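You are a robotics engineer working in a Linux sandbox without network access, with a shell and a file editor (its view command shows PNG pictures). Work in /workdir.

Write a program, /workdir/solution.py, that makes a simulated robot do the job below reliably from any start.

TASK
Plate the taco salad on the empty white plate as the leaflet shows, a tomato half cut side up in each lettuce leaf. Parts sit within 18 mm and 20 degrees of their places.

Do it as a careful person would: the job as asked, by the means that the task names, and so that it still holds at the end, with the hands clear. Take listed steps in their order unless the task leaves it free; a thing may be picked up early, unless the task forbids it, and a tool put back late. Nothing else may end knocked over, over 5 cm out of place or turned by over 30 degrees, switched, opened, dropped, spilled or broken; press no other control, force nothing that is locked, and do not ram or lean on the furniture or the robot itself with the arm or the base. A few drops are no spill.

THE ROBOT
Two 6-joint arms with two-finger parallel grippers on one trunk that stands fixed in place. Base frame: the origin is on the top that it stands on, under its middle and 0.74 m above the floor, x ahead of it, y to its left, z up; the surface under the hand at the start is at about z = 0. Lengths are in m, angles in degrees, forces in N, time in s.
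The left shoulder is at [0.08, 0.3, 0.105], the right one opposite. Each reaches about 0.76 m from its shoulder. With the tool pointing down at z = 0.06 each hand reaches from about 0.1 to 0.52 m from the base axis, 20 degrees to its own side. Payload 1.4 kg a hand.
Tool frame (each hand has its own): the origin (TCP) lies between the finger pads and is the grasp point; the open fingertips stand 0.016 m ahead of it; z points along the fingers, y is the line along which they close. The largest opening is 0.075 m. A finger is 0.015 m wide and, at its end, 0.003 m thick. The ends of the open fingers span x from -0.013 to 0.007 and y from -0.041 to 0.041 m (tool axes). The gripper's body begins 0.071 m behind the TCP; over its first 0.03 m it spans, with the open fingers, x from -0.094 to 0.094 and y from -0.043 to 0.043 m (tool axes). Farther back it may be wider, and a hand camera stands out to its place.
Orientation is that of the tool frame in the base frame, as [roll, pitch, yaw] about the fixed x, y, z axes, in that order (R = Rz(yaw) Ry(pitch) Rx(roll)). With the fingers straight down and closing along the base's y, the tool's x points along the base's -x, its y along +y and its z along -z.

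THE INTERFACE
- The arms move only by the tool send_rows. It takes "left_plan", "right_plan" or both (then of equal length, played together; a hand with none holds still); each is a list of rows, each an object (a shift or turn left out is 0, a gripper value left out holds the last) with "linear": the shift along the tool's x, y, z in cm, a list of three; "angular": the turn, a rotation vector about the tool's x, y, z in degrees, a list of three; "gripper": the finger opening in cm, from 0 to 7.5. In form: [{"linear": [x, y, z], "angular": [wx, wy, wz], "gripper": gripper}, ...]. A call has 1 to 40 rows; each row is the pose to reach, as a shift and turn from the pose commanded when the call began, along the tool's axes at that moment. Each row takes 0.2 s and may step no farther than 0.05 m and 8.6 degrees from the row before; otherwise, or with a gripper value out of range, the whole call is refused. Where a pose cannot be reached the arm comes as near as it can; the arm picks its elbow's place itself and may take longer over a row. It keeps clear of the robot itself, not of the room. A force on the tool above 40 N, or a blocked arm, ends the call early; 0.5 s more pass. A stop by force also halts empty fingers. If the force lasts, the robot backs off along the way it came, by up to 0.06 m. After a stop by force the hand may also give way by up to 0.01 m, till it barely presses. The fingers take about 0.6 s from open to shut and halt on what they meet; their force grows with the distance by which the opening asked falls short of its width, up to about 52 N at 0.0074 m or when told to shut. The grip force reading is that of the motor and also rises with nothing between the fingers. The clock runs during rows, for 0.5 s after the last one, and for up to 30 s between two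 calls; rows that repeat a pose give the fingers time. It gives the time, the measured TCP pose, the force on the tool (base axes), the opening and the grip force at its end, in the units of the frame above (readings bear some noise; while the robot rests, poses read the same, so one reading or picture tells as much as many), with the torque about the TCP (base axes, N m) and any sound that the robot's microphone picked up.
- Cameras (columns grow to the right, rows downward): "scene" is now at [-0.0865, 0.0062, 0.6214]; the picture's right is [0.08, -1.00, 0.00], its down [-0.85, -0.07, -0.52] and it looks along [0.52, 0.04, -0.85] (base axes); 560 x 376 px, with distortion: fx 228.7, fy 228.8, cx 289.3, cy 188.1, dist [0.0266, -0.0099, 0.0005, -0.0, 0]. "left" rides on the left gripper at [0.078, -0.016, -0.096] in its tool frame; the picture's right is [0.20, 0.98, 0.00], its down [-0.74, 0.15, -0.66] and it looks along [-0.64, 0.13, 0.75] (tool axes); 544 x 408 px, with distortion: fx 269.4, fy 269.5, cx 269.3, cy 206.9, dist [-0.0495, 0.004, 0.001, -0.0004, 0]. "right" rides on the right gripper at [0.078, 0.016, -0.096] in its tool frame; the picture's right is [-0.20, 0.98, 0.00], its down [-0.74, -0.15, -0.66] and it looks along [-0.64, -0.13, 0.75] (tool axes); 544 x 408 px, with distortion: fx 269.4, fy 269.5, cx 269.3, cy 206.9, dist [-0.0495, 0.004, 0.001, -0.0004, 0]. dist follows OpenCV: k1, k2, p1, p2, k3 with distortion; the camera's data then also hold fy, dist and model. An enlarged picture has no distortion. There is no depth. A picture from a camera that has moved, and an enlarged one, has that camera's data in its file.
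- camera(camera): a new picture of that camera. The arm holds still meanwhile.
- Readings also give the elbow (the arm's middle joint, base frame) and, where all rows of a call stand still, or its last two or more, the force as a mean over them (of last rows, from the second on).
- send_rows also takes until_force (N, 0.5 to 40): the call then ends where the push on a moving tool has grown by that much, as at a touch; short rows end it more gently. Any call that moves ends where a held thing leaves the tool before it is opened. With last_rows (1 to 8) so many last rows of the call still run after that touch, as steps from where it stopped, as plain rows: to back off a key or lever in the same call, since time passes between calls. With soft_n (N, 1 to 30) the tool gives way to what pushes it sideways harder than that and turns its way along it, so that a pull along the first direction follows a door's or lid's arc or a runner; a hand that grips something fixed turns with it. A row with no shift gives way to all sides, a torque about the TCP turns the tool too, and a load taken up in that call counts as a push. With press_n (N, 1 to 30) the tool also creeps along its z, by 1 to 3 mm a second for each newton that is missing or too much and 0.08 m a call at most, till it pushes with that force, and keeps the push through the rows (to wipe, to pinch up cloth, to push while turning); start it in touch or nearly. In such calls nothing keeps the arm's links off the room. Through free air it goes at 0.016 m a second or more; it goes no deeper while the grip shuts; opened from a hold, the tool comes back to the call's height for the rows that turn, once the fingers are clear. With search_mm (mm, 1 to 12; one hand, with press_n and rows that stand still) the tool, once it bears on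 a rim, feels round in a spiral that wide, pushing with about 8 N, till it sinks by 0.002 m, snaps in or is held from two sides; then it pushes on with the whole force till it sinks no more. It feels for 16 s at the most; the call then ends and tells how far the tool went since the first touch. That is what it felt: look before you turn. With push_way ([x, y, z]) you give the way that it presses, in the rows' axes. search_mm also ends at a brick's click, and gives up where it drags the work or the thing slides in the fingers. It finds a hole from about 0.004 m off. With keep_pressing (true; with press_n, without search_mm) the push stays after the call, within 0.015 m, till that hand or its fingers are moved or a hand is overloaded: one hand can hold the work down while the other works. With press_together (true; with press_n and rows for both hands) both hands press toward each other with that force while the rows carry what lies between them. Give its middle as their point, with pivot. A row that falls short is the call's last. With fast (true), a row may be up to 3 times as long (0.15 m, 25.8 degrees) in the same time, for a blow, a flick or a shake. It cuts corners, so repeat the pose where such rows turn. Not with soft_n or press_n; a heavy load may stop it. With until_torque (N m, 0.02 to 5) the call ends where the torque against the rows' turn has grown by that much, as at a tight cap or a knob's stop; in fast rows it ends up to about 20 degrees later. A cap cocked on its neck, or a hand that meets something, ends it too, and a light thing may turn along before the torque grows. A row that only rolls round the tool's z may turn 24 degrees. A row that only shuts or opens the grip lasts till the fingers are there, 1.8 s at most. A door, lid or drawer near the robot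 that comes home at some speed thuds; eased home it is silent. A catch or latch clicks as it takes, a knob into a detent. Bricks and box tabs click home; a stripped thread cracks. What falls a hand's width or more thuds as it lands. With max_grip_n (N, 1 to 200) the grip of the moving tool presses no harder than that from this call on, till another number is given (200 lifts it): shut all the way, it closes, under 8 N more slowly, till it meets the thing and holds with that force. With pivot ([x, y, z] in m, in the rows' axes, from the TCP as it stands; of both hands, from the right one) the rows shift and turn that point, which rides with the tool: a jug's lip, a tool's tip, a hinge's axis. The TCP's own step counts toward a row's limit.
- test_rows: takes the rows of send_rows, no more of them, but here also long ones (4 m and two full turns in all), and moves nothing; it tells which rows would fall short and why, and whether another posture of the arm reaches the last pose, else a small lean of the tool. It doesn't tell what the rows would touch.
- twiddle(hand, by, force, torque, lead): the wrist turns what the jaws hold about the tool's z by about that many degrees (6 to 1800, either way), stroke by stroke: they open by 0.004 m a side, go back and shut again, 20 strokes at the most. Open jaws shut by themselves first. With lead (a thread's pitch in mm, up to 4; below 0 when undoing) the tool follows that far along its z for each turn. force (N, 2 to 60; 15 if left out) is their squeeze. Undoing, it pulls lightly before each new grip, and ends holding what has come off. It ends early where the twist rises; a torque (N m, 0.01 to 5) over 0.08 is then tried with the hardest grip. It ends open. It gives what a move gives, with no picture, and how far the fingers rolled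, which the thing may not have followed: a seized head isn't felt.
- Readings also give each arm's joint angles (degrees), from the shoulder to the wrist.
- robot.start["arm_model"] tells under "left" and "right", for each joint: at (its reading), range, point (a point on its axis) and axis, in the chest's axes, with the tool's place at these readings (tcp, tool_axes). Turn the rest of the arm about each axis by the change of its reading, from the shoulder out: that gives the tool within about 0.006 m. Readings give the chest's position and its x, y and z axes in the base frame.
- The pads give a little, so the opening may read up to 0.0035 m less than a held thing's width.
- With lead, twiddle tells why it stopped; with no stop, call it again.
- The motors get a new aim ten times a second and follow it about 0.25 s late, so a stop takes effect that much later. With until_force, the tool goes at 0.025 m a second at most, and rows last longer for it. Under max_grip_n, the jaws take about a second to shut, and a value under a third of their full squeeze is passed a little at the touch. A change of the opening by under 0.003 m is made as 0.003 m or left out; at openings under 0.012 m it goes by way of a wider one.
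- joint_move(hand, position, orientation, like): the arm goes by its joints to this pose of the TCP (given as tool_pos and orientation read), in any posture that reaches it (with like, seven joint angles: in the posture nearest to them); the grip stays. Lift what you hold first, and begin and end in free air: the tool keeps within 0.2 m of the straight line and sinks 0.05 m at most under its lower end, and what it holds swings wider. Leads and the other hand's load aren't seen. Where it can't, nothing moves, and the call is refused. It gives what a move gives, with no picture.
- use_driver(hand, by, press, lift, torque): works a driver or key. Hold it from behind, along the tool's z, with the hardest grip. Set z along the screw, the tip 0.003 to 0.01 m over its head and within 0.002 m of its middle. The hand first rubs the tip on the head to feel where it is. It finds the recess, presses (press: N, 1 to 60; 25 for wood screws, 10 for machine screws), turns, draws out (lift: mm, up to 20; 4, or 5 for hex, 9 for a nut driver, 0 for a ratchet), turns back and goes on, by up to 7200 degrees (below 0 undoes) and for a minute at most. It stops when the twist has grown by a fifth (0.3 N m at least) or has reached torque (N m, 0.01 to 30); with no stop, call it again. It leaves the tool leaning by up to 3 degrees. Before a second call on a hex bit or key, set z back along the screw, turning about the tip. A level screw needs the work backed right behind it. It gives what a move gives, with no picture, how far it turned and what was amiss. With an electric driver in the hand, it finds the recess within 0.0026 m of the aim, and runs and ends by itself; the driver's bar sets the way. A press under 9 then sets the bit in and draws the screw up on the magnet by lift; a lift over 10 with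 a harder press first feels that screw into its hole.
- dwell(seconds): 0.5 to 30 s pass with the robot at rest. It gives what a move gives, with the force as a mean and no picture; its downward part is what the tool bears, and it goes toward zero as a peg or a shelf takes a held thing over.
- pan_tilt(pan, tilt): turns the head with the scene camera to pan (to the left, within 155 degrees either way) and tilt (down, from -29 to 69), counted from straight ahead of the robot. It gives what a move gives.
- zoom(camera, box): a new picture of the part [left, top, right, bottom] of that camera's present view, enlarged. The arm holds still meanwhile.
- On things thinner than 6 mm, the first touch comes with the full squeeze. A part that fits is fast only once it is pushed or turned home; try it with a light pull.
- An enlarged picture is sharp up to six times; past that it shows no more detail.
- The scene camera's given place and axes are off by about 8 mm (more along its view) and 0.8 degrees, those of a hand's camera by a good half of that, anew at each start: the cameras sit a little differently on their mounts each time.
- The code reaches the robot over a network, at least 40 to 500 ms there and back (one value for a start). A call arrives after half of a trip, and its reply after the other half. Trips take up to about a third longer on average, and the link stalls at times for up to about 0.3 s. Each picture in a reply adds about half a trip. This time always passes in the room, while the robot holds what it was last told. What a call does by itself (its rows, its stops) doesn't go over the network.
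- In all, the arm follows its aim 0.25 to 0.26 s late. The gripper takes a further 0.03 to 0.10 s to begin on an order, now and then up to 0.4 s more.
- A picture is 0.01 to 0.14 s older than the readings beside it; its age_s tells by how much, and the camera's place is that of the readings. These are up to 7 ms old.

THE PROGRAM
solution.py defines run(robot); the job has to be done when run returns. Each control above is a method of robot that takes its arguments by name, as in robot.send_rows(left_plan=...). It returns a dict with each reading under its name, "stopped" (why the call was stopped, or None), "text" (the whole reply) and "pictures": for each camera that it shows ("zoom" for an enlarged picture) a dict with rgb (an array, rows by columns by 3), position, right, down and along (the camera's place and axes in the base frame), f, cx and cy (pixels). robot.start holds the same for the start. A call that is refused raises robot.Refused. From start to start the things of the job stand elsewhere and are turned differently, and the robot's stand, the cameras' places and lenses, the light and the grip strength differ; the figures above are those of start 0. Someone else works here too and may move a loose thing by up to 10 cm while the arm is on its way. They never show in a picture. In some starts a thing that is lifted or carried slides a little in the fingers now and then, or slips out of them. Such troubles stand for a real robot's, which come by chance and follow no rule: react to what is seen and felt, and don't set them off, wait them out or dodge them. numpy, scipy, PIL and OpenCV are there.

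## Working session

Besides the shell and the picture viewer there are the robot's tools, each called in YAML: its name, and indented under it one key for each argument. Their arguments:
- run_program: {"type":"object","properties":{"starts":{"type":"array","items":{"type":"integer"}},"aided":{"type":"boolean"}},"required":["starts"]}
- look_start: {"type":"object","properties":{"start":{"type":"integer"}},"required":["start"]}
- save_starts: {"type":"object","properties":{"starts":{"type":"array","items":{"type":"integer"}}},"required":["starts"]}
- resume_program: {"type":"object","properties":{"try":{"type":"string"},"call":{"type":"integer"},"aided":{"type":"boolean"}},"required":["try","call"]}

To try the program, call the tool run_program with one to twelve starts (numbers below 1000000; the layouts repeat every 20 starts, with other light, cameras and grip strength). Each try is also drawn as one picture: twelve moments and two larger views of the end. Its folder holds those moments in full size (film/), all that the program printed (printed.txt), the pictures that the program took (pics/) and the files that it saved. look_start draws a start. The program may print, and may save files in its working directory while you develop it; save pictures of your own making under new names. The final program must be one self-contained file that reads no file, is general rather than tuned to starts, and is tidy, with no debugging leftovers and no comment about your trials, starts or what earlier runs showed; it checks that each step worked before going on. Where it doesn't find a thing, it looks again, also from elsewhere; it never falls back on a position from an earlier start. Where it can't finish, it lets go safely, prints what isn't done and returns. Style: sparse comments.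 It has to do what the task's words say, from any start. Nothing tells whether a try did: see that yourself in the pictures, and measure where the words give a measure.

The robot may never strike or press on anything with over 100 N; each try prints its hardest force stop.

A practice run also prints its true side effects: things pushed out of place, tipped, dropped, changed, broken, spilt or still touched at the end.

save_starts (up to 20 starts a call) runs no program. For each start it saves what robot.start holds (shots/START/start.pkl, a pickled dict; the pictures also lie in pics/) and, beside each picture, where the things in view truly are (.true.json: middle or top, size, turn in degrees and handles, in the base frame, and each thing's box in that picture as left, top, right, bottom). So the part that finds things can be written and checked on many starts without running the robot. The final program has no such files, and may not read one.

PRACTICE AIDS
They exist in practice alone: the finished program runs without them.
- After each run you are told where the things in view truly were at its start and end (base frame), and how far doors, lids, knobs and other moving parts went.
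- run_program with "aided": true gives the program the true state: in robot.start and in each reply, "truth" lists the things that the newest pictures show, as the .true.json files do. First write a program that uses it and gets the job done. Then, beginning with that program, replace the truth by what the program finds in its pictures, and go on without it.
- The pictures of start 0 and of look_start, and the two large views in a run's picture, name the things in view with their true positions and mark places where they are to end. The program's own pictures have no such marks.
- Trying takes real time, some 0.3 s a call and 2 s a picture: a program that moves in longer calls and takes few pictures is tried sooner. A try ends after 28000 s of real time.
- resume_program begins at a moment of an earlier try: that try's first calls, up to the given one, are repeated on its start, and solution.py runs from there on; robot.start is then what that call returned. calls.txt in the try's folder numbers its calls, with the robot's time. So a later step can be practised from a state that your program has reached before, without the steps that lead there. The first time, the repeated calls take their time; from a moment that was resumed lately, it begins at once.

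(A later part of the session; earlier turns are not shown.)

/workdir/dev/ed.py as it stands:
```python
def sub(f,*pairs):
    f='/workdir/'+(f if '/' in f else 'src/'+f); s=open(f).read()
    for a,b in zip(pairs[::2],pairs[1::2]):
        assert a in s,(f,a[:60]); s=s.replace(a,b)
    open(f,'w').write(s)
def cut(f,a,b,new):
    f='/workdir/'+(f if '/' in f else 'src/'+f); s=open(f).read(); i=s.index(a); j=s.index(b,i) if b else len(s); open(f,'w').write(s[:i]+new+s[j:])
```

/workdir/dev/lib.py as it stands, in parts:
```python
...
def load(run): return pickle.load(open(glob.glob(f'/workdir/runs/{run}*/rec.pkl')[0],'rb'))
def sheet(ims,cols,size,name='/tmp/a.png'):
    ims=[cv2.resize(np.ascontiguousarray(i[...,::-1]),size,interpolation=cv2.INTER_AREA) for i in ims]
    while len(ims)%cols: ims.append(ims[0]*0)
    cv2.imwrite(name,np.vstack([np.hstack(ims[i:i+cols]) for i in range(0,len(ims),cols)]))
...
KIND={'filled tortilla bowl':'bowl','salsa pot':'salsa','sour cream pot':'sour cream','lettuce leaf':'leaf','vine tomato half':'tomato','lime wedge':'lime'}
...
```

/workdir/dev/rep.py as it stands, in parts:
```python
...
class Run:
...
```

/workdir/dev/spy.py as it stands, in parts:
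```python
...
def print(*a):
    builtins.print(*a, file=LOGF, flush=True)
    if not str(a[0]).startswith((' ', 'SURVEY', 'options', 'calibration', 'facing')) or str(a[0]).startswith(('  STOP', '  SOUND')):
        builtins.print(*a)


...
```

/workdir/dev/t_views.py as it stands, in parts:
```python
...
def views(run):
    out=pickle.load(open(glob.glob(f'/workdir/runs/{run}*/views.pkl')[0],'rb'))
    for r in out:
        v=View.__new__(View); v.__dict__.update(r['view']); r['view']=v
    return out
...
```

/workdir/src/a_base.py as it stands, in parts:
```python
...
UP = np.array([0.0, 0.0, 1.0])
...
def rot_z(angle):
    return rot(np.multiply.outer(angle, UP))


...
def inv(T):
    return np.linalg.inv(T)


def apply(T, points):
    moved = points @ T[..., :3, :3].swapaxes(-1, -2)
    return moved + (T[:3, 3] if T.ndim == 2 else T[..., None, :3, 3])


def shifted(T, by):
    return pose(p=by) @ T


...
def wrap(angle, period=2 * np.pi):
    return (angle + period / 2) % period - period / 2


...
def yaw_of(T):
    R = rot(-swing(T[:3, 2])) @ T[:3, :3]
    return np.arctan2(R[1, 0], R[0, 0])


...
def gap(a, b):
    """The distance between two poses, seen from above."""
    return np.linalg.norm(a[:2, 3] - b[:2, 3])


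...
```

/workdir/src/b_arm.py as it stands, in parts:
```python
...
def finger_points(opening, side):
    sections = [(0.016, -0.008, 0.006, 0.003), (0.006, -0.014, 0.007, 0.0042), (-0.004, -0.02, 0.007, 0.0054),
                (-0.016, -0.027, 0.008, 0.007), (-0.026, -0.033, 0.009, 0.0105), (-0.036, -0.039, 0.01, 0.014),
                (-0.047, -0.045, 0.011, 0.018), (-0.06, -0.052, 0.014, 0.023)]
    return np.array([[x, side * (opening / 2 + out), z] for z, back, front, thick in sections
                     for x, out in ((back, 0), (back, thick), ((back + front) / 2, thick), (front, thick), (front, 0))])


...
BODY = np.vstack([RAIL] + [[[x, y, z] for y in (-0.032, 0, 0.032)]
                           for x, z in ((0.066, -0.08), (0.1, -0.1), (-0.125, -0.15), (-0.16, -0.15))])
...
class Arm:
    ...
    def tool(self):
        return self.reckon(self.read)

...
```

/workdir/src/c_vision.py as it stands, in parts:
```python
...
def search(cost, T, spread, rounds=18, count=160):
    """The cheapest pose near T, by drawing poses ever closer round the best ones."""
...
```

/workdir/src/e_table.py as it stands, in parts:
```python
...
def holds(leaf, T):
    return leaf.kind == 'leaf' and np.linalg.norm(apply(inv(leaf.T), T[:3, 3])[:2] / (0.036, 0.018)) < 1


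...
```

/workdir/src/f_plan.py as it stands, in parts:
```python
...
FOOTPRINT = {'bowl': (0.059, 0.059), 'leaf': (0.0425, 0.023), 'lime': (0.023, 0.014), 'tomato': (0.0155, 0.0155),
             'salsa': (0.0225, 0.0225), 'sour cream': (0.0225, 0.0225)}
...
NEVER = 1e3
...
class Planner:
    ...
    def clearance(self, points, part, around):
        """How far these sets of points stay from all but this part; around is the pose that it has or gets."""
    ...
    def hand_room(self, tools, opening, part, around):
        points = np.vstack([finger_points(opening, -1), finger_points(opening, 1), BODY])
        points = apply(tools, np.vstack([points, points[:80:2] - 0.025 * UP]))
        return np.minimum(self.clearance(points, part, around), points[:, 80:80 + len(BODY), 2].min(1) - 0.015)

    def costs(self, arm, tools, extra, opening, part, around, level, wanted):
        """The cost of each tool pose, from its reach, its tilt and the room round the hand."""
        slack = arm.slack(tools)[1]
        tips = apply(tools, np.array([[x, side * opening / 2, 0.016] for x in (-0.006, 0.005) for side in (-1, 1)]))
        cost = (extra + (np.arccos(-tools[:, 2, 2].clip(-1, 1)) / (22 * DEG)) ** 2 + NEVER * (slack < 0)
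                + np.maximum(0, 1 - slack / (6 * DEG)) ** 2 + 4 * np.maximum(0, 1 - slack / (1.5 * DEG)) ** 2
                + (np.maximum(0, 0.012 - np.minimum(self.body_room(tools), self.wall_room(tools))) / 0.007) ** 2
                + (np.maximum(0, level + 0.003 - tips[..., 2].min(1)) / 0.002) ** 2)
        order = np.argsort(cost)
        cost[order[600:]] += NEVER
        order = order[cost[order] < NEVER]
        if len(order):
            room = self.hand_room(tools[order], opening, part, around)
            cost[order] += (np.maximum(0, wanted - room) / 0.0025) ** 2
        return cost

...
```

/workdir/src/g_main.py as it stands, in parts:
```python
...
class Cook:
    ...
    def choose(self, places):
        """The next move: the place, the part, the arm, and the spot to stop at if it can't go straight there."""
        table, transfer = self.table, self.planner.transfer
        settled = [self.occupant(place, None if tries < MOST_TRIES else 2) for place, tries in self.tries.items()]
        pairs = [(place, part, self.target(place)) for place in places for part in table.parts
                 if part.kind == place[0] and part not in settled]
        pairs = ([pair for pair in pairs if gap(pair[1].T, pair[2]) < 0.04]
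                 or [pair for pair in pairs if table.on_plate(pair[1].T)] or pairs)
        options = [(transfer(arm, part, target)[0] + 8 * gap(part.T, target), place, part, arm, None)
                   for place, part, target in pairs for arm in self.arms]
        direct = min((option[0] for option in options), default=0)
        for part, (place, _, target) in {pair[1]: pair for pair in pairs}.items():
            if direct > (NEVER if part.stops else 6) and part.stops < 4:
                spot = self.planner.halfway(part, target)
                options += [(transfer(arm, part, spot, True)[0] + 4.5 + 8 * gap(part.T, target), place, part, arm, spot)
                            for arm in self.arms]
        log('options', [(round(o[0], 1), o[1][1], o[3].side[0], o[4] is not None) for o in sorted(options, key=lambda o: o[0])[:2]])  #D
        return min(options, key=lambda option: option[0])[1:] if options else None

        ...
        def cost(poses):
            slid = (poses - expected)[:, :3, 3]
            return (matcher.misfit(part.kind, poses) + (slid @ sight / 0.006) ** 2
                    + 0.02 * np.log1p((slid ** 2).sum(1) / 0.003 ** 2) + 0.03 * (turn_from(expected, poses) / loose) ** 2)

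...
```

```bash
cd /workdir/dev; cat t_calls.py t_views.py; python t_calls.py 077_start54 440 466 | cut -c1-220
```

```text
from rep import *
r=Run(sys.argv[1]); lo,hi=map(int,sys.argv[2:4]); t0=0
for i,(n,k,rep) in enumerate(r.calls):
    if n=='send_rows':
        for a in r.arms:
            if a.side+'_plan' in k:
                rows=k[a.side+'_plan']; P=a.aim@pose(rot(np.radians(rows[-1]['angular'])),np.array(rows[-1]['linear'])/100)
                a.take(rep); a.aim=a.read if rep['stopped'] else P
                if lo<=i+1<=hi: print(i+1,a.side[0],len(rows),f"{rep['time']-t0:.1f}s",'tool',a.tool[:3,3]*1e3,'off',(a.read-a.aim)[:3,3]*1e3,'g',round(rows[-1].get('gripper',-1)*10),f'{a.width*1e3:.1f}/{a.squeeze}','F',rep[a.side+'_contact_force'],'STOP' if rep['stopped'] else '')
        t0=rep['time']
from lib import *
def views(run):
    out=pickle.load(open(glob.glob(f'/workdir/runs/{run}*/views.pkl')[0],'rb'))
    for r in out:
        v=View.__new__(View); v.__dict__.update(r['view']); r['view']=v
    return out
def mask_of(M,k): return None if k=='bowl' else M.masks[OUTLINES[k] if k in OUTLINES else LIPS[k][0]]
def crop(v,kind,Ts,txt,mask=None,S=240):
    px=v.project(Part(kind,Ts[0]).points); c=px.mean(0); r=max(np.ptp(px,axis=0).max()*0.8,10); k=S/2/r
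    A=np.array([[k,0,S/2-c[0]*k],[0,k,S/2-c[1]*k]])
    im=cv2.warpAffine(np.ascontiguousarray(v.rgb),A,(S,S)); im=(255*(im/255)**.75).astype(np.uint8)
    if mask is not None:
        m=cv2.warpAffine(mask.astype(np.uint8)*255,A,(S,S))>127
        cv2.drawContours(im,cv2.findContours(m.astype(np.uint8),cv2.RETR_LIST,cv2.CHAIN_APPROX_NONE)[0],-1,(255,255,0),1)
    for T,col in zip(Ts,[(255,0,255),(0,255,255)]):
        sh=RIM if kind=='bowl' else POT_LIPS[0] if kind in LIPS else SHAPES[kind]
        p=(v.project(apply(T,sh))@A[:,:2].T+A[:,2]).astype(np.int32)
        cv2.polylines(im,[p if kind=='bowl' else cv2.convexHull(p)],True,col,1)
    cv2.putText(im,txt,(2,12),0,.45,(255,255,255),1); return im
if __name__=='__main__':
    V=views(sys.argv[1]); ims=[]
    for i,r in enumerate(V):
        if (r['label'] in sys.argv[2].split(',') or str(i) in sys.argv[2].split(',')) and (len(sys.argv)<4 or r['kind'][:4] in sys.argv[3]):
            M=Matcher(r['view'],r['T'][:3,3])
            ims.append(crop(r['view'],r['kind'],[r['T'],r['before']],f"{i} {r['label']} n{r['n']} {r['side'][0]}",mask_of(M,r['kind'])))
    sheet(ims[:24],6,(240,240))
442 l 5 3.5s tool [527.7 289.7  63.3] off [-0.8  1.6  3. ] g 67 66.9/0.1 F [-3.6, -0.4, -1.9] 
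443 l 4 1.5s tool [530.2 289.3  46.8] off [0.2 1.3 6.4] g -10 66.9/0.1 F [1.2, 0.3, 0.4] 
445 l 5 3.0s tool [532.5 291.3  30.7] off [0.5 0.7 7. ] g -10 66.9/0.1 F [-4.8, -0.6, -0.6] 
446 l 1 2.5s tool [532.6 291.3  29. ] off [0.6 0.7 5.2] g 0 44.2/6.2 F [-0.1, 0.0, 0.8] 
448 l 22 6.5s tool [294.6 143.4  58.4] off [-0.6  2.6  4.3] g -10 44.2/5.6 F [-2.4, 1.8, -1.6] 
451 l 3 3.1s tool [298.  144.2  52. ] off [0.5 1.2 5.2] g -10 44.2/6.0 F [-0.9, -0.7, 0.2] 
452 l 3 1.4s tool [296.7 145.7  38.7] off [-0.8  2.5  6.8] g -10 44.2/6.2 F [-0.1, 0.2, 0.8] 
454 l 4 2.9s tool [295.4 149.2  33.6] off [-3.8  4.6 10.7] g -10 44.2/6.2 F [-0.7, -0.7, 4.0] 
455 l 3 1.3s tool [295.5 148.9  32.5] off [-6.6  6.3 13.6] g -10 44.2/5.3 F [-4.7, 2.1, 4.3] 
456 l 1 1.2s tool [299.7 146.6  30.7] off [-2.4  4.  11.9] g 53 53.1/0.2 F [-1.0, 1.4, 3.6] 
457 l 1 0.9s tool [299.8 146.6  30.6] off [-2.3  4.  11.8] g -10 53.1/0.1 F [-1.6, 0.8, 3.9] 
458 l 6 2.0s tool [298.9 146.1  70.8] off [-0.1  2.4  2. ] g -10 53.1/0.2 F [-1.0, -0.1, -1.3] 
459 l 3 1.3s tool [296.9 144.1  87.8] off [-1.1  2.4  3.7] g 75 75.0/0.0 F [-0.5, 0.7, -0.8] 
462 l 20 6.5s tool [-34.9 561.8 146.8] off [1.9 3.2 6.5] g 75 75.0/0.0 F [1.1, -1.4, -0.5] 
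```

```bash
cd /workdir/dev; cat > /tmp/x.py <<'E'
import sys; sys.path.insert(0,'/workdir/dev')
from rep import *
r=Run(sys.argv[1]); lo,hi=map(int,sys.argv[2:4]); name=sys.argv[4]
ims=[]
for i,(n,k,rep) in enumerate(r.calls):
    if lo<=i+1<=hi and rep.get('pictures') and rep.get('truth'):
        print(i+1,n,k.get('camera'),[(t['centre'],t['yaw'],t['tilt']) for t in rep['truth'] if name in t['name']])
        if n=='camera' and k['camera']!='scene': ims.append(list(rep['pictures'].values())[0]['rgb'])
sheet(ims,2,(544,408))
E
cp /tmp/x.py t_truth.py; python t_truth.py 077_start54 440 466 bowl; cat rep.py | head -60
```

```text
441 zoom left [([0.387, 0.115, 0.033], -140.0, 0)]
450 camera left [([0.387, 0.115, 0.033], -140.0, 0)]
461 camera left [([0.388, 0.111, 0.033], -148.0, 0)]
463 camera scene [([0.388, 0.111, 0.033], -148.0, 0)]
464 zoom scene [([0.388, 0.111, 0.033], -148.0, 0)]
465 zoom scene [([0.388, 0.111, 0.033], -148.0, 0)]
from t_views import *
class Run:
    def __init__(s,name):
        s.dir=sorted(glob.glob(f'/workdir/runs/{name}')or glob.glob(f'/workdir/runs/{name}*'))[0]
        s.start,s.calls,s.parts,s.seat,s.white,s.leaflet,s.facing,arms=pickle.load(open(s.dir+'/calls.pkl','rb'))
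        s.arms=[Arm(FakeRobot(s.start),side) for side in('left','right')]
        for a,c in zip(s.arms,arms): a.offsets,a.seat,a.white=c
    def head(s,n):
        """view of call n (1-based)"""
        full=[View(c[2]['pictures']['scene']) for c in s.calls[:n] if c[0]=='camera' and c[1]['camera']=='scene'][-1]
        v=View(list(s.calls[n-1][2]['pictures'].values())[0],s.white); v.T=full.given@s.seat@inv(full.given)@v.given; return v
    def survey(s,k):
        n,plate,parts=s.parts[k]; i=n
        while s.calls[i-1][0]=='zoom': i-=1
        return [s.head(j) for j in range(i,n+1)],plate,[Part(*p) for p in parts]
def overlay(v,parts,mask=None,k=1.5):
    im=cv2.resize(np.ascontiguousarray(v.rgb),None,fx=k,fy=k,interpolation=cv2.INTER_CUBIC)
    if mask is not None: cv2.drawContours(im,cv2.findContours(cv2.resize(mask.astype(np.uint8),None,fx=k,fy=k,interpolation=cv2.INTER_NEAREST),cv2.RETR_LIST,cv2.CHAIN_APPROX_NONE)[0],-1,(255,255,0),1)
    for p in parts: cv2.polylines(im,[cv2.convexHull(np.clip((v.project(p.points)+.5)*k,-5000,5000).astype(np.int32))],True,(255,0,255),1)
    return im
```

View /tmp/a.png

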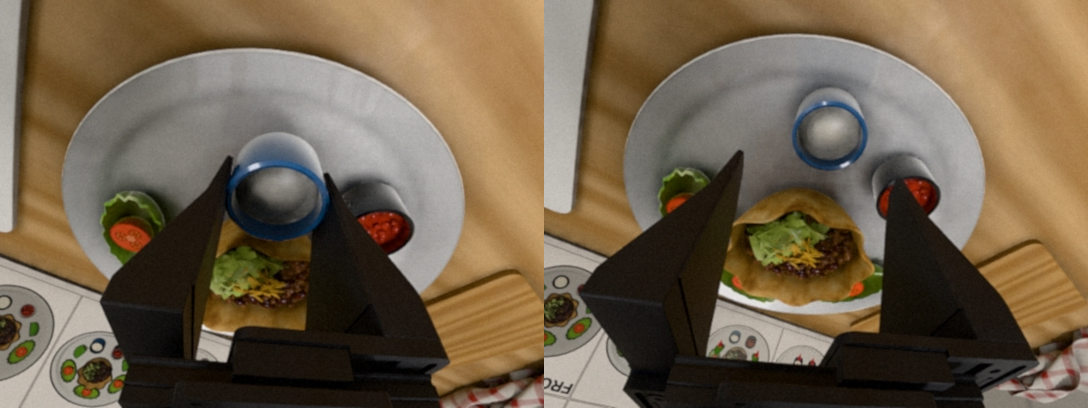

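```bash
cd /workdir/dev; python t_calls.py 077_start54 296 312 | cut -c1-220; python t_truth.py 077_start54 296 314 leaf
```

```text
296 r 1 1.4s tool [ 197.4 -288.    19.3] off [ 0.4 -0.5  0.1] g 30 29.4/2.2 F [-0.1, 0.2, 1.2] 
297 r 26 6.1s tool [452.   40.2  64.4] off [ 1.2 -1.3  1.8] g -10 29.4/2.6 F [-1.3, -1.2, -0.7] 
300 r 4 3.3s tool [452.6  38.6  62.1] off [ 0.4 -0.3 -2.3] g -10 29.4/2.0 F [-0.5, -0.8, -0.7] 
301 r 5 1.7s tool [452.   37.4  39.8] off [-0.2 -1.5 -2.8] g -10 29.4/2.3 F [0.9, 1.9, -0.1] 
303 r 4 2.8s tool [452.5  39.7  30.5] off [ 0.1 -0.8 -0.9] g -10 29.4/2.0 F [-0.4, -0.1, -0.6] 
304 r 1 0.9s tool [453.2  39.8  33.1] off [ 0.8 -0.7  1.7] g 38 38.4/0.0 F [4.8, 4.6, 0.6] 
305 r 1 0.9s tool [452.8  40.   31.5] off [ 0.4 -0.5  0.1] g -10 38.4/0.0 F [1.1, 1.1, 0.5] 
306 r 14 3.6s tool [449.6  37.2  80.5] off [-0.3 -1.1 -0.8] g -10 38.4/0.1 F [-3.2, -3.3, -2.0] 
307 r 7 2.2s tool [450.5  36.7 108. ] off [ 0.8 -0.5  2.5] g 75 75.0/0.0 F [0.5, 0.8, 1.6] 
310 r 40 10.4s tool [ -23.  -532.6  150.6] off [2.6 2.6 0.6] g 75 75.0/0.1 F [0.3, 2.3, -1.5] 
311 r 2 1.2s tool [ -34.2 -561.3  151.1] off [1.6 1.7 1.1] g 75 75.0/0.1 F [0.7, 2.2, -2.1] 
299 camera right [([0.477, 0.148, 0.017], 111.0, 0), ([0.453, 0.047, 0.017], 44.0, 0), ([0.352, 0.026, 0.017], 155.0, 0), ([0.584, -0.093, 0.133], -135.0, 0)]
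309 camera right [([0.477, 0.148, 0.017], 111.0, 0), ([0.455, 0.04, 0.017], 26.0, 0), ([0.352, 0.026, 0.017], 155.0, 0), ([0.584, -0.093, 0.133], -135.0, 0)]
312 camera scene [([0.477, 0.148, 0.017], 111.0, 0), ([0.455, 0.04, 0.017], 26.0, 0), ([0.352, 0.026, 0.017], 155.0, 0)]
313 zoom scene [([0.477, 0.148, 0.017], 111.0, 0), ([0.455, 0.04, 0.017], 26.0, 0), ([0.352, 0.026, 0.017], 155.0, 0)]
314 zoom scene [([0.477, 0.148, 0.017], 111.0, 0), ([0.455, 0.04, 0.017], 26.0, 0), ([0.352, 0.026, 0.017], 155.0, 0)]
```

View /tmp/a.png

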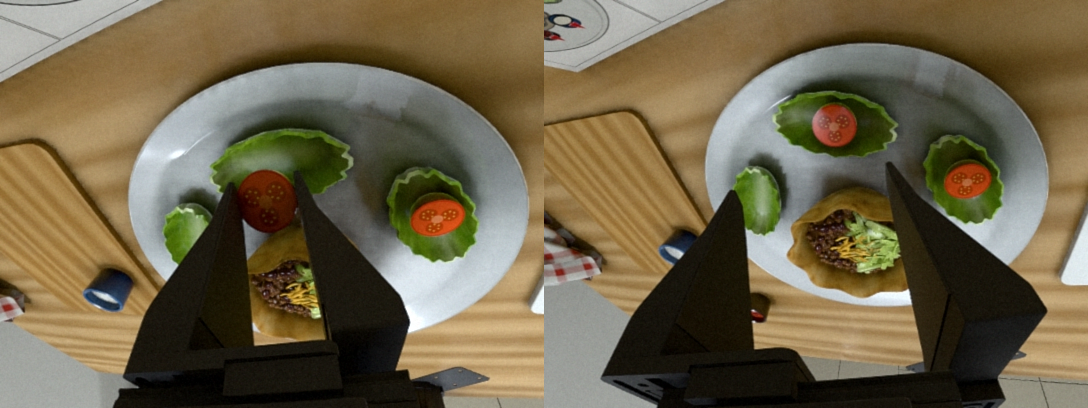

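```bash
cd /workdir/dev; cat > t_disturb.py <<'E'
from rep import *
import re
tot={}
for d in sorted(glob.glob('/workdir/runs/'+sys.argv[1]+'/views.pkl')):
    V=pickle.load(open(d,'rb')); name=d.split('/')[3]
    L=[l for l in open(d.replace('views.pkl','log.txt')) if l.startswith(('  set down','  put'))]
    downs=[L[i-1] if i and L[i-1].startswith('  set down') else '' for i,l in enumerate(L) if l.startswith('  put')]
    k=-1
    for a,b in zip(V,V[1:]):
        if b['label']!='put': continue
        k+=1
        if a['label']!='hand': continue
        m=re.search(r'set down (\S+) tilt (\d+) lean (\d+).*elbow (\d+)',downs[k])
        key=b['kind']+(' lean' if m and int(m[3])>=14 and b['kind']=='tomato' else ''); tot.setdefault(key,[0,0]); tot[key][0]+=1; hit=False
        for t in a['truth']:
            if t['name'] not in KIND and 'plate' not in t['name']: continue
            if np.linalg.norm(np.array(t['centre'])-a['T'][:3,3])<0.02 and KIND.get(t['name'])==a['kind']: continue
            c=[u for u in b['truth'] if u['name']==t['name']]
            if not c: continue
            u=min(c,key=lambda u:np.linalg.norm(np.array(u['centre'])-t['centre']))
            dd=np.linalg.norm(np.array(u['centre'])-t['centre'])*1e3; dy=wrap(u['yaw']-t['yaw'],360)
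            if 3.5<dd<30 or dd<30 and abs(dy)>4 and 'tomato' not in t['name']:
                hit=True; print(name,b['n'],b['side'][0],b['kind'],m.groups() if m else '','->',t['name'][-10:],round(dd),round(dy))
        tot[key][1]+=hit
print(tot)
E
grep -n "KIND" lib.py | head -2; python t_disturb.py '07[07]*'
```

```text
20:KIND={'filled tortilla bowl':'bowl','salsa pot':'salsa','sour cream pot':'sour cream','lettuce leaf':'leaf','vine tomato half':'tomato','lime wedge':'lime'}
070_start46 382 l tomato ('0.0', '0', '0', '109') -> ttuce leaf 9 3
070_start53 378 l tomato ('0.0', '0', '0', '122') -> ttuce leaf 6 1
070_start53 438 l salsa ('0.0', '0', '0', '132') -> tilla bowl 4 1
070_start54 490 r tomato ('1.5', '7', '14', '46') -> ttuce leaf 9 7
070_start54 535 r tomato ('6.0', '45', '14', '64') -> ttuce leaf 6 -10
070_start55 271 r tomato ('2.3', '31', '0', '44') -> ttuce leaf 6 -2
070_start57 250 r tomato ('0.3', '1', '0', '72') -> ttuce leaf 3 -5
070_start57 292 r tomato ('3.4', '23', '14', '40') -> ttuce leaf 7 2
070_start57 445 r lime ('3.9', '22', '8', '38') -> salsa pot 4 0
070_start58 357 l salsa ('0.1', '4', '0', '120') -> tilla bowl 4 -1
070_start59 423 l lime ('3.4', '24', '8', '97') ->  cream pot 5 0
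077_start53 255 r tomato ('6.1', '22', '14', '45') -> ttuce leaf 8 5
077_start53 404 l lime ('1.4', '2', '4', '118') -> tilla bowl 8 4
077_start53 404 l lime ('1.4', '2', '4', '118') -> ttuce leaf 6 6
077_start54 309 r tomato ('4.6', '8', '28', '45') -> ttuce leaf 7 -18
077_start54 461 l sour cream ('0.0', '4', '0', '110') -> tilla bowl 4 -8
077_start61 203 l leaf ('10.1', '23', '6', '49') -> tilla bowl 5 -1
077_start61 328 r tomato ('0.8', '14', '14', '49') -> ttuce leaf 4 1
077_start61 358 r tomato ('2.2', '14', '14', '41') -> ttuce leaf 4 0
077_start62 225 r tomato ('0.1', '1', '0', '99') -> ttuce leaf 5 1
077_start62 320 l tomato ('0.4', '6', '14', '104') -> ttuce leaf 4 -1
077_start63 226 r tomato ('0.0', '0', '0', '71') -> ttuce leaf 4 2
077_start65 142 r leaf ('5.2', '32', '12', '53') -> tilla bowl 4 0
077_start70 351 l tomato ('0.6', '0', '0', '101') -> ttuce leaf 4 -2
077_start70 443 l lime ('0.4', '2', '0', '99') -> tilla bowl 6 6
077_start70 496 l lime ('2.0', '14', '4', '122') -> tilla bowl 4 -2
{'bowl': [31, 0], 'leaf': [85, 2], 'tomato': [48, 7], 'tomato lean': [28, 8], 'salsa': [22, 2], 'sour cream': [22, 1], 'lime': [67, 5]}
```

```bash
cd /workdir/dev; python t_calls.py 070_start46 366 382 | cut -c1-200; python t_truth.py 070_start46 366 386 "lettuce" | cut -c1-250;  python t_truth.py 070_start46 366 386 "tomato"| cut -c1-250; cp /tmp/a.png /tmp/b.png; grep -B8 "SURVEY 38" ../runs/070_start46/log.txt | cut -c1-180; echo; python t_calls.py 077_start53 390 404 | cut -c1-200; python t_truth.py 077_start53 390 404 "bowl"; grep -B8 "SURVEY 40" ../runs/077_start53/log.txt | cut -c1-180; python -c "
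import cv2,numpy as np
cv2.imwrite('/tmp/a.png',np.vstack([cv2.imread('/tmp/b.png'),cv2.imread('/tmp/a.png')]))"
```

```text
366 l 1 1.0s tool [164.4  -1.8  23.8] off [ 0.6 -0.2  0.4] g 36 35.0/0.0 F [1.2, -0.2, -0.6] 
367 l 1 1.0s tool [164.2  -1.1  22.9] off [ 0.4  0.5 -0.5] g 33 31.9/0.0 F [0.9, -0.2, 0.9] 
368 l 1 1.1s tool [164.2  -1.   22.9] off [ 0.4  0.6 -0.5] g 29 29.4/2.0 F [0.6, -0.3, -0.2] 
369 l 18 4.7s tool [386.6 245.2 100.9] off [-1.9 -0.6 -0.7] g -10 29.4/1.6 F [-1.9, -0.5, -0.6] 
372 l 3 3.5s tool [388.4 243.9 100.5] off [-0.7  0.6 -0.4] g -10 29.4/1.6 F [-1.2, 0.8, -0.8] 
373 l 5 1.9s tool [388.7 244.   43.9] off [-0.5  0.7  0.9] g -10 29.4/1.9 F [0.9, -0.1, 0.2] 
375 l 4 3.0s tool [391.1 243.   31.8] off [1.4 0.7 3.6] g -10 29.4/2.1 F [0.1, -0.3, 0.6] 
376 l 3 1.5s tool [389.6 245.5  28.8] off [1.7 2.9 3.4] g -10 29.4/1.8 F [0.4, 0.4, 2.5] 
377 l 1 1.2s tool [389.9 244.1  28.8] off [2.  1.5 3.4] g 38 38.4/0.0 F [-0.1, 0.6, 0.7] 
378 l 1 1.1s tool [389.9 244.1  28.8] off [2.  1.5 3.4] g -10 38.4/0.0 F [1.0, 0.5, 1.6] 
379 l 6 2.2s tool [388.6 244.7  75.6] off [-1.1  0.8 -3.2] g -10 38.4/0.0 F [-2.2, 0.5, -2.1] 
380 l 3 1.5s tool [387.  245.7  97.5] off [-1.6  0.9 -3.1] g 75 75.0/0.0 F [0.2, 1.2, 0.0] 
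371 camera left [([0.454, 0.158, 0.017], 96.0, 0), ([0.392, 0.24, 0.017], -20.0, 0), ([0.404, 0.067, 0.017], -151.0, 0)]
382 camera left [([0.454, 0.158, 0.017], 96.0, 0), ([0.386, 0.247, 0.017], -17.0, 0), ([0.404, 0.067, 0.017], -151.0, 0)]
384 camera scene [([0.454, 0.158, 0.017], 96.0, 0), ([0.386, 0.247, 0.017], -17.0, 0), ([0.404, 0.067, 0.017], -151.0, 0)]
385 zoom scene [([0.454, 0.158, 0.017], 96.0, 0), ([0.386, 0.247, 0.017], -17.0, 0), ([0.404, 0.067, 0.017], -151.0, 0)]
386 zoom scene [([0.454, 0.158, 0.017], 96.0, 0), ([0.386, 0.247, 0.017], -17.0, 0), ([0.404, 0.067, 0.017], -151.0, 0)]
371 camera left [([0.385, 0.245, 0.09], -24.0, 1), ([0.454, 0.161, 0.017], 101.0, 0), ([0.406, 0.065, 0.017], -88.0, 0)]
382 camera left [([0.383, 0.247, 0.017], -24.0, 0), ([0.454, 0.161, 0.017], 101.0, 0), ([0.406, 0.065, 0.017], -88.0, 0)]
384 camera scene [([0.383, 0.247, 0.017], -24.0, 0), ([0.454, 0.161, 0.017], 101.0, 0), ([0.406, 0.065, 0.017], -88.0, 0)]
385 zoom scene [([0.383, 0.247, 0.017], -24.0, 0), ([0.454, 0.161, 0.017], 101.0, 0), ([0.406, 0.065, 0.017], -88.0, 0)]
386 zoom scene [([0.383, 0.247, 0.017], -24.0, 0), ([0.454, 0.161, 0.017], 101.0, 0), ([0.406, 0.065, 0.017], -88.0, 0)]
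  hover tomato True (0.13 1.00) shift [-0.1 -0.1  1.3] z 1.8 tilt 0 | err [ 0.1 -4.4  2.1] yaw -28 ttilt 0 z 0.008
  shut True 0.0294 2.0 tilt 0 opening 52 elbow 112
  in hand 0.85 [-0.9  0.8 -0.9] [ 0.1 -0.2  0. ] 0.0294 1.9 | err [ 3.1 -7.6 -1.5] yaw -28 ttilt 1 z 0.09
  rim [102, 102] 111 [-1.   3.8  1.8]
  set down 0.0 tilt 0 lean 0 off [0. 0. 0.] elbow 109
  miss [-0.6  0.9  0.9] [ 1.9 -0.2  2.8] then [ 0.4  2.3 -0.2]
  rim [91, 91] 104 [ 0.4  1.3 -0.1]
  put (0.08 1.00) [-4.4  2.9  0.3] yaw 63 tilt 0 | err [ 2.2 -4.9  0.7] yaw -25 ttilt 0 z 0.017
SURVEY 387 11  worst sour cream 0.78 bow2/4 lea2/4 lea9/4 lea6/4 tom2/1 tom1/4 tom2/3

390 l 40 10.5s tool [251.6  56.   82.4] off [ 0.3 -0.2 -0.6] g -10 40.5/5.7 F [2.1, -2.1, 0.7] 
391 l 3 1.6s tool [251.8  63.   83.3] off [ 0.7 -0.4  0.2] g -10 40.5/6.1 F [-0.1, -0.5, 0.1] 
394 l 3 3.9s tool [253.1  68.8  83.8] off [0.3 0.3 0.5] g -10 40.5/6.0 F [0.7, 0.0, -0.7] 
395 l 4 1.7s tool [252.8  69.3  49.7] off [0.  0.9 2.6] g -10 40.5/6.2 F [-1.4, 1.6, 0.6] 
397 l 5 3.5s tool [256.5  62.6  39. ] off [ 3.6 -4.9  8.2] g -10 40.5/5.9 F [-0.1, -1.0, 2.3] 
398 l 4 1.8s tool [254.6  63.9  33.8] off [ 5.4 -7.5  6.9] g -10 40.5/6.7 F [1.2, -1.0, 1.2] 
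399 l 1 1.4s tool [253.1  65.1  32.4] off [ 3.9 -6.3  5.5] g 50 49.5/0.2 F [0.5, -1.1, 1.4] 
400 l 1 1.1s tool [253.1  65.2  32.3] off [ 3.9 -6.2  5.4] g -10 49.5/0.1 F [0.6, -0.2, 1.3] 
401 l 6 2.2s tool [252.7  66.4  81.6] off [-0.9  0.6 -0.6] g -10 49.5/0.0 F [-0.3, -0.6, -0.5] 
402 l 3 1.6s tool [251.6  67.6 105.5] off [-1.1  1.1 -1. ] g 75 74.5/0.1 F [0.0, 0.3, -1.0] 
393 camera left [([0.29, 0.153, 0.033], -90.0, 0)]
404 camera left [([0.287, 0.16, 0.033], -86.0, 0)]
  hover lime True (0.51 1.00) shift [ 4.7 -1.8  8.1] z 14.9 tilt 0 | err [ 1.4 -3.9  7.9] yaw -3 ttilt 0 z 0.019
  shut True 0.0405 6.1 tilt 11 opening 64 elbow 43
  in hand 0.49 [0.8 1.6 0.1] [-2.3  5.9  1.1] 0.0405 6.6 | err [-0.1  7.7 -0. ] yaw -4 ttilt 9 z 0.071
  rim [95, 95] 94 [-0.4 -5.2 -0.8]
  set down 1.4 tilt 2 lean 4 off [-1.5 -3.1  0.9] elbow 118
  miss [-0.1  0.9  2.5] [ 3.6 -5.9  5.9] then [ 1.8 -4.5  0.7]
  rim [110, 110] 109 [ 0.   0.  -0.1]
  put (0.57 1.00) [-3.2 -8.7  2.1] yaw 3 tilt 9 | err [-1.8  0.5  2.1] yaw -2 ttilt 0 z 0.018
SURVEY 408 11  worst bowl 0.45 bow4/4 lea2/3 lea5/3 lea4/4 tom5/3 tom4/2 tom1/4 sou1/2 sal2/1 lim6/2
```

View /tmp/a.png

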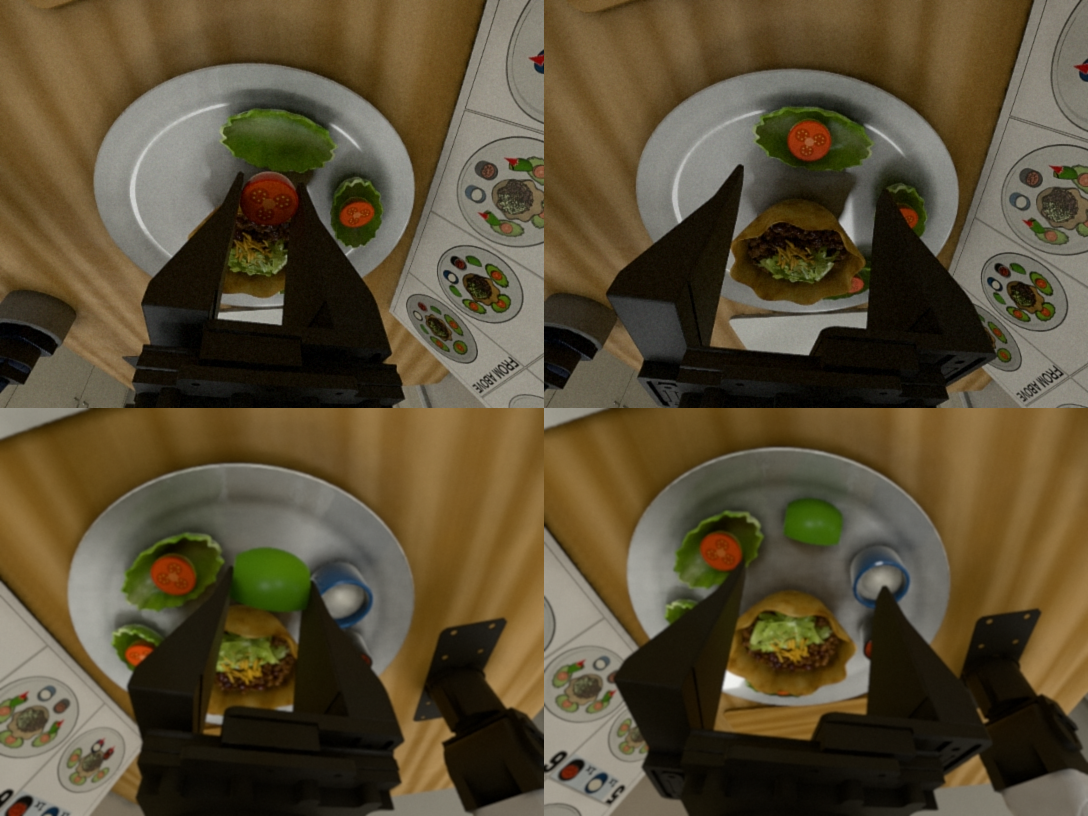

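```bash
cd /workdir/dev; cat t_plan.py; cat lib.py | head -40; grep -n "finger_points\|hand_room\|clearance" ../src/*.py | cut -c1-170
```

```text
from lib import *
import json,time,lib
def setup(s):
    T=json.load(open(glob.glob(f'../shots/{s}/pics/*scene*.true.json')[0])); T=T if isinstance(T,list) else T.get('things',T)
    st=pickle.load(open(f'../shots/{s}/start.pkl','rb')); c=Cook(FakeRobot(st)); t=c.table
    g=lambda n:[x for x in T if x['name']==n][0]
    t.plate=np.array(g('serving plate')['centre'])*[1,1,0]; L=g('plating leaflet')
    t.leaflet=pose(rot_z(np.radians(L['yaw']+90)),np.array(L['centre'])*[1,1,0])@pose(p=[-.095,0,0])
    t.facing=np.radians(-45 if s==14 else 0)
    for x in T:
        if x['name'] in KIND: t.parts.append(Part(KIND[x['name']],pose(rot_z(np.radians(x['yaw'])),x['centre'])))
    return c
lib.VERB=0
for s in map(int,sys.argv[1].split(',')):
    c=setup(s); out=[]; t0=time.time()
    for _ in range(24):
        pl=c.open_places()
        if not pl: break
        ch=c.choose(pl)
        if ch is None: c.tries[pl[0]]=5; out.append('none'); continue
        place,part,arm,spot=ch; tg=c.target(place) if spot is None else spot
        cost,tool=c.planner.transfer(arm,part,tg,spot is not None)
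        if tool is None: out.append('FAIL'+part.kind); c.tries[place]=5; continue
        grasp=inv(part.T)@tool; c2,end=c.planner.set_down(arm,part,grasp,tg,spot is not None)
        arm.width=WIDTH[part.kind]; r=c.planner.route(arm,part,tool,end)
        P=end@inv(grasp); room=c.planner.hand_room(end[None],arm.width+.007,part,tg)[0]
        out.append(f"{part.kind[:3]}{'' if spot is None else '~'}{arm.side[0].upper()}{cost:.0f}t{np.degrees(np.arccos(-tool[2,2])):.0f},{np.degrees(np.arccos(-end[2,2])):.0f}r{room*1e3:.0f}"+(f'B{b*1e3:.0f}' if (b:=c.planner.body_room(tool))<.02 else ''))
        part.T=resting(part.kind,pose(rot_z(yaw_of(P)),P[:3,3]),apply(tg,SHAPES[part.kind])[:,2].min())
    print(s,round(time.time()-t0),' '.join(out))
import pickle,glob,sys,os
for _f in sorted(glob.glob('/workdir/src/[a-y]_*.py')): exec(compile(open(_f).read(),_f,'exec'))
VERB=1
def log(*a,level=1):
    if level<=VERB: print(*a)
np.set_printoptions(linewidth=200,suppress=True,precision=1,legacy='1.25')
def load(run): return pickle.load(open(glob.glob(f'/workdir/runs/{run}*/rec.pkl')[0],'rb'))
def sheet(ims,cols,size,name='/tmp/a.png'):
    ims=[cv2.resize(np.ascontiguousarray(i[...,::-1]),size,interpolation=cv2.INTER_AREA) for i in ims]
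    while len(ims)%cols: ims.append(ims[0]*0)
    cv2.imwrite(name,np.vstack([np.hstack(ims[i:i+cols]) for i in range(0,len(ims),cols)]))
class FakeRobot:
    def __init__(s,st): s.start=st
RUNS=['006_start0']+['007_start%d'%s for s in (1,2,7,9,12,14,15,16,17)]
def loadr(run): return pickle.load(open(f'/workdir/runs/{run}/rec.pkl','rb'))
def white(rec,st,cam):
    r=[r for r in rec if r['cam']==cam and r['what'] in('all','calib')][0]
    v=View(r['pic']); m=v.cover(ring(0.08,0)+np.array(st['truth'][0]['centre']))&(v.rgb.max(2)>70)
    return np.median(v.rgb[m],0)
KIND={'filled tortilla bowl':'bowl','salsa pot':'salsa','sour cream pot':'sour cream','lettuce leaf':'leaf','vine tomato half':'tomato','lime wedge':'lime'}
def calibrated(run):
    """views with calibrated poses, truth shifted into the calibration's frame"""
    st,rec=loadr(run); seat,c=pickle.load(open(f'/tmp/cal_{run}.pkl','rb'))
    arms={s:Arm(FakeRobot(st),s) for s in c}; full=View(rec[0]['pic']); out=[]
    for r in rec:
        v=View(r['pic'])
        if r['cam']=='scene': v.T=full.given@seat@inv(full.given)@v.given
        else:
            a=arms[r['cam']]; v.tool=a.true_pose(r['read'],c[a.side][0]); v.T=v.tool@c[a.side][1]@inv(r['read'])@v.given
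        v.white=white(rec,st,r['cam']); r['view']=v
    return st,rec
../src/b_arm.py:16:def finger_points(opening, side):
../src/b_arm.py:116:                own |= view.cover(apply(self.tool, finger_points(self.width, side)))
../src/f_plan.py:98:    def clearance(self, points, part, around):
../src/f_plan.py:116:    def hand_room(self, tools, opening, part, around):
../src/f_plan.py:117:        points = np.vstack([finger_points(opening, -1), finger_points(opening, 1), BODY])
../src/f_plan.py:119:        return np.minimum(self.clearance(points, part, around), points[:, 80:80 + len(BODY), 2].min(1) - 0.015)
../src/f_plan.py:133:            room = self.hand_room(tools[order], opening, part, around)
../src/f_plan.py:225:            if all(min(self.clearance(apply(T, shape), part, T), self.hand_room(T[None], arm.width, part, T)[0]) > 0.007
../src/g_main.py:87:                room = min(planner.hand_room(tool[None], 0.075, None, tool)[0], planner.wall_room(tool))
../src/g_main.py:192:                room = self.planner.hand_room(tool[None], width + 0.011, part, part.T)[0]
```

```bash
cd /workdir/dev; python t_plan.py 0,2,3,5,13,14 > /tmp/before.txt &
sleep 3; cat > e.py <<'E'
from ed import *
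cut('b_arm.py', "def finger_points(opening, side):", "RAIL = ", '''def finger_points(opening, side):
    """The corners of a finger's sections, from its tip to its root."""
    z = np.r_[0.016, 0.006, np.arange(-0.004, -0.045, -0.005), -0.052, -0.06]
    back = np.interp(z, (-0.06, -0.036, -0.004, 0.016), (-0.052, -0.039, -0.02, -0.008))
    front = np.interp(z, (-0.06, -0.047, -0.004, 0.016), (0.014, 0.011, 0.007, 0.006))
    thick = np.interp(z, (-0.06, -0.016, 0.016), (0.023, 0.007, 0.003))
    corners = (back, 0 * z), (back, thick), ((back + front) / 2, thick), (front, thick), (front, 0 * z)
    return np.vstack([np.c_[x, side * (opening / 2 + out), z] for x, out in corners])


''')
cut('f_plan.py', "    def clearance(self, points, part, around):", "    def costs(self", '''    def rooms(self, points, part, around):
        """How far these sets of points stay from each thing but this part; around is the pose that it has or gets."""
        table = self.table
        x, y, z = np.moveaxis(apply(inv(table.leaflet), points), -1, 0)
        out = np.linalg.norm(points[..., :2] - table.plate[:2], axis=-1)
        rooms = [np.maximum(0.48 * z - 0.88 * x - 0.012, np.abs(y) - 0.22),
                 np.maximum(np.abs(out - 0.142) - 0.004, z - 0.022)]
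        for other in table.parts:
            if other is not part and gap(other.T, around) < 0.26:
                a, b = FOOTPRINT[other.kind]
                x, y, _ = np.moveaxis((points - other.T[:3, 3]) @ rot_z(yaw_of(other.T)), -1, 0)
                size = np.hypot(x / a, y / b) + 1e-6
                aside = (size - 1) * size / (np.hypot(x / a ** 2, y / b ** 2) + 1e-6)
                if part and part.kind == 'tomato' and holds(other, around):
                    aside = np.abs(aside) - 0.002
                rooms.append(np.maximum(aside, z - other.points[:, 2].max()))
        return np.min(rooms, -1)

    def hand_rooms(self, tools, opening, part, around):
        """The same for the hand at these poses and on its way there, and for its body over the table."""
        fingers = np.vstack([finger_points(opening, -1), finger_points(opening, 1)])
        points = apply(tools, np.vstack([BODY, fingers, fingers[::3] - 0.025 * UP]))
        return np.vstack([self.rooms(points, part, around), points[:, :len(BODY), 2].min(1) - 0.015])

''')
sub('f_plan.py', """            room = self.hand_room(tools[order], opening, part, around)
            cost[order] += (np.maximum(0, wanted - room) / 0.0025) ** 2
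""", """            rooms = self.hand_rooms(tools[order], opening, part, around)
            cost[order] += ((np.maximum(0, wanted - rooms.min(0)) / 0.0025) ** 2
                            + (((0.014 - rooms.clip(wanted, 0.014)) / 0.008) ** 2).sum(0))
""", """            if all(min(self.clearance(apply(T, shape), part, T), self.hand_room(T[None], arm.width, part, T)[0]) > 0.007
                   for T in shifted(path, -sag * UP)):
""", """            if all(min(*self.rooms(apply(T, shape), part, T), self.hand_rooms(T[None], arm.width, part, T).min()) > 0.007
                   for T in shifted(path, -sag * UP)):
""")
sub('g_main.py', "planner.hand_room(tool[None], 0.075, None, tool)[0]", "planner.hand_rooms(tool[None], 0.075, None, tool).min()",
 "self.planner.hand_room(tool[None], width + 0.011, part, part.T)[0]", "self.planner.hand_rooms(tool[None], width + 0.011, part, part.T).min()",
 "(NEVER if part.stops else 6)", "(NEVER if part.stops else 7.5)", "True)[0] + 4.5 +", "True)[0] + 6 +")
E
python e.py; sed -i 's/hand_room(end\[None\],arm.width+.007,part,tg)\[0\]/hand_rooms(end[None],arm.width+.007,part,tg).min()/' t_plan.py; python t_plan.py 0,2,3,5,13,14 > /tmp/after.txt; wait; paste -d'\n' /tmp/before.txt /tmp/after.txt; cat ed.py
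```

```text
0 4 bowL5t26,26r54 leaR1t8,8r4 leaR3t10,15r2 leaR4t10,22r5 tomR0t0,0r5 tomR0t10,10r5 tomR1t0,14r4 salL0t0,0r6 souL2t20,20r13B12 limR0t0,0r6 lim~R1t0,0r19 limL0t0,0r6
0 8 bowL5t26,26r52 leaR3t8,8r4 leaR5t20,21r3 leaR6t20,23r3 tomR1t0,0r5 tomR2t10,10r5 tomR2t10,14r5 salL1t10,10r11 souL2t20,20r13B12 limR2t0,0r6 lim~R1t0,0r19 limL2t0,0r6
2 4 bow~L5t26,26r24 bowL3t26,26r54 leaR1t8,8r4 leaR2t13,18r4 leaR4t10,22r5 tomR0t0,0r5 tomR0t10,10r5 tomR1t10,10r5 souL0t0,0r23 salL0t0,0r6 limR0t0,0r6 lim~R2t20,20r5B13 limL1t5,2r7
2 7 bow~L5t26,26r24 bowL3t26,26r52 leaR3t8,8r4 leaR4t10,12r3 leaR6t10,5r1 tomR1t0,0r5 tomR2t10,4r7 tomR2t10,10r5 souL0t0,0r22 salL0t10,10r12 limR2t0,0r6 lim~R3t20,20r9B13 limL4t10,7r6
3 4 bowL5t26,26r54 leaR1t8,8r4 leaL2t13,9r4 leaL4t20,18r3 tomR0t0,0r5 tomR4t10,23r2 tom~R0t0,0r26 tomL0t0,0r5 salL0t0,0r6 souL0t0,nanr6 limL0t0,0r6 lim~R0t0,0r27 limL0t10,10r6
3 7 bowL5t26,26r52 leaR3t8,8r4 leaL3t13,9r4 leaL5t20,18r3 tomR1t0,0r5 tomR6t10,22r3 tom~R0t0,0r25 tomL1t0,0r5 souL0t0,0r16 salL1t10,10r11 limL2t0,0r6 lim~R0t0,0r27 limL3t10,14r5
5 4 bowL2t26,26r54 leaL1t8,8r4 leaR4t21,27r4 lea~R0t0,0r21 leaL1t8,8r4 tomR0t0,0r5 tomR2t0,14r4 tomR3t10,24r3 salL0t0,0r6 souL0t0,0r6B12 limR0t10,10r6 limR3t10,18r5B10
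5 7 bowL2t26,26r52 leaL3t8,8r4 leaR6t21,27r4 lea~R0t0,0r21 leaL3t8,8r4 tomR1t0,0r5 tomR3t0,14r4 tomR6t10,24r2 salL1t10,10r11 souL0t0,0r16B12 limL3t20,16r7 limR5t10,15r4B10
13 5 bowL2t26,26r54 leaL1t8,8r4 leaL1t8,8r4 lea~R0t0,0r21 leaL1t8,8r4 tomR0t0,0r5 tomR4t10,23r2 tom~R0t0,0r16 tomL0t0,0r5 salL0t0,0r6 souL0t0,0r18 limL5t11,3r2 lim~R0t0,0r13B17 limL0t10,10r6
13 9 bowL2t26,26r52 leaL3t8,8r4 leaL3t8,8r4 lea~R0t0,0r21 leaL3t8,8r4 tomR2t10,10r5 tomR6t10,22r3 tom~R0t0,0r17 tomL1t0,0r5 souL0t0,0r16 salL1t0,0r5 lim~R1t0,0r14 limL2t0,0r6 lim~R0t0,0r11B17 limL3t10,14r5
14 5 bowL3t26,26r54 leaR1t8,8r4 leaL2t13,13r3 leaL4t13,15r2 tomL0t0,0r5B16 tomL0t10,10r5B13 tom~R0t0,0r4B14 tomL0t0,0r5 salL0t0,0r6 souL0t0,0r6 limL0t0,0r6 limL1t10,10r6B9
14 9 bowL3t26,26r52 leaR3t8,8r4 leaL3t13,13r4 leaR6t20,21r3 tomL1t0,0r5B15 tomL2t10,10r5B13 tomL7t31,18r4B14 salL0t0,0r16 souL1t10,10r11 limL2t0,0r6 limL2t10,10r6B9
def sub(f,*pairs):
    f='/workdir/'+(f if '/' in f else 'src/'+f); s=open(f).read()
    for a,b in zip(pairs[::2],pairs[1::2]):
        assert a in s,(f,a[:60]); s=s.replace(a,b)
    open(f,'w').write(s)
def cut(f,a,b,new):
    f='/workdir/'+(f if '/' in f else 'src/'+f); s=open(f).read(); i=s.index(a); j=s.index(b,i) if b else len(s); open(f,'w').write(s[:i]+new+s[j:])/workdir/dev/t_plan.py:27: RuntimeWarning: invalid value encountered in arccos
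  out.append(f"{part.kind[:3]}{'' if spot is None else '~'}{arm.side[0].upper()}{cost:.0f}t{np.degrees(np.arccos(-tool[2,2])):.0f},{np.degrees(np.arccos(-end[2,2])):.0f}r{room*1e3:.0f}"+(f'B{b*1e3:.0f}' if (b:=c.planner.body_room(tool))<.02 else ''))
```

```bash
cd /workdir/dev; cat > e.py <<'E'
from ed import *
sub('f_plan.py', "(((0.014 - rooms.clip(wanted, 0.014)) / 0.008) ** 2).sum(0))", "(((0.014 - rooms.clip(0, 0.014)) / 0.009) ** 2).sum(0))")
sub('dev/t_plan.py', "r{room*1e3:.0f}", "r{room*1e3:.0f}/{br*1e3:.0f}", "        out.append(f\"{part.kind[:3]}{''", "        P0=c.table.parts; c.table.parts=[p for p in P0 if p.kind=='bowl']; br=c.planner.hand_rooms(end[None],arm.width+.007,part,tg)[2,0]; c.table.parts=P0\n        out.append(f\"{part.kind[:3]}{''")
E
python e.py;  python t_plan.py 0,2,3,5,13,14 2>/dev/null
```

```text
0 6 bowL5t26,26r52/79 leaR3t8,8r4/4 leaR5t20,21r3/3 leaR6t20,23r3/3 tomR1t0,0r5/23 tomR1t10,10r5/17 tomR2t10,14r5/12 salL1t10,10r11/11 souL2t20,20r13/25B12 limR1t0,0r6/19 lim~R1t0,0r19/49 limL1t0,0r6/19
2 6 bow~L5t26,26r24/79 bowL3t26,26r52/79 leaR3t8,8r4/4 leaR4t10,12r3/3 leaR6t13,15r3/3 tomR1t0,0r5/23 tomR1t10,10r5/17 tomR2t10,10r5/17 souL0t0,0r22/23 salL0t10,10r12/12 limR1t0,0r6/19 lim~R3t20,20r9/80B13 limL3t10,7r6/12
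3 7 bowL5t26,26r52/79 leaR3t8,8r4/4 leaL3t13,9r4/4 leaL5t20,18r3/3 tomR1t0,0r5/23 tomR6t10,22r3/8 tom~R0t0,0r25/73 tomL1t0,0r5/23 souL0t0,0r16/16 salL1t10,10r11/11 limL1t0,0r6/19 lim~R0t0,0r27/89 limL3t10,10r5/6
5 6 bowL2t26,26r52/79 leaL3t8,8r4/4 leaR6t21,27r4/4 lea~R0t0,0r21/81 leaL3t8,8r4/4 tomR1t0,0r5/23 tomR3t0,14r4/15 tomR6t10,24r2/6 salL1t10,10r11/11 souL0t0,0r16/16B12 limR3t10,10r5/6 limR5t10,15r4/7B10
13 9 bowL2t26,26r52/79 leaL3t8,8r4/4 leaL3t8,8r4/4 lea~R0t0,0r21/80 leaL3t8,8r4/4 tomR1t10,10r5/11 tomR6t10,22r3/8 tom~R0t0,0r17/37 tomL1t0,0r5/23 souL0t0,0r16/16 salL1t0,0r5/5 lim~R1t0,0r14/60 limL1t0,0r6/19 lim~R0t0,0r11/53B17 limL3t10,10r5/6
14 7 bowL3t26,26r52/79 leaR3t8,8r4/4 leaL3t13,13r4/4 leaR6t13,23r4/4 tomL1t0,0r5/23B15 tomL1t10,10r5/17B13 tomL7t31,18r4/12B14 salL0t0,0r16/16 souL1t10,10r11/11 limL2t0,0r6/19 limL2t10,10r6/23B9
```

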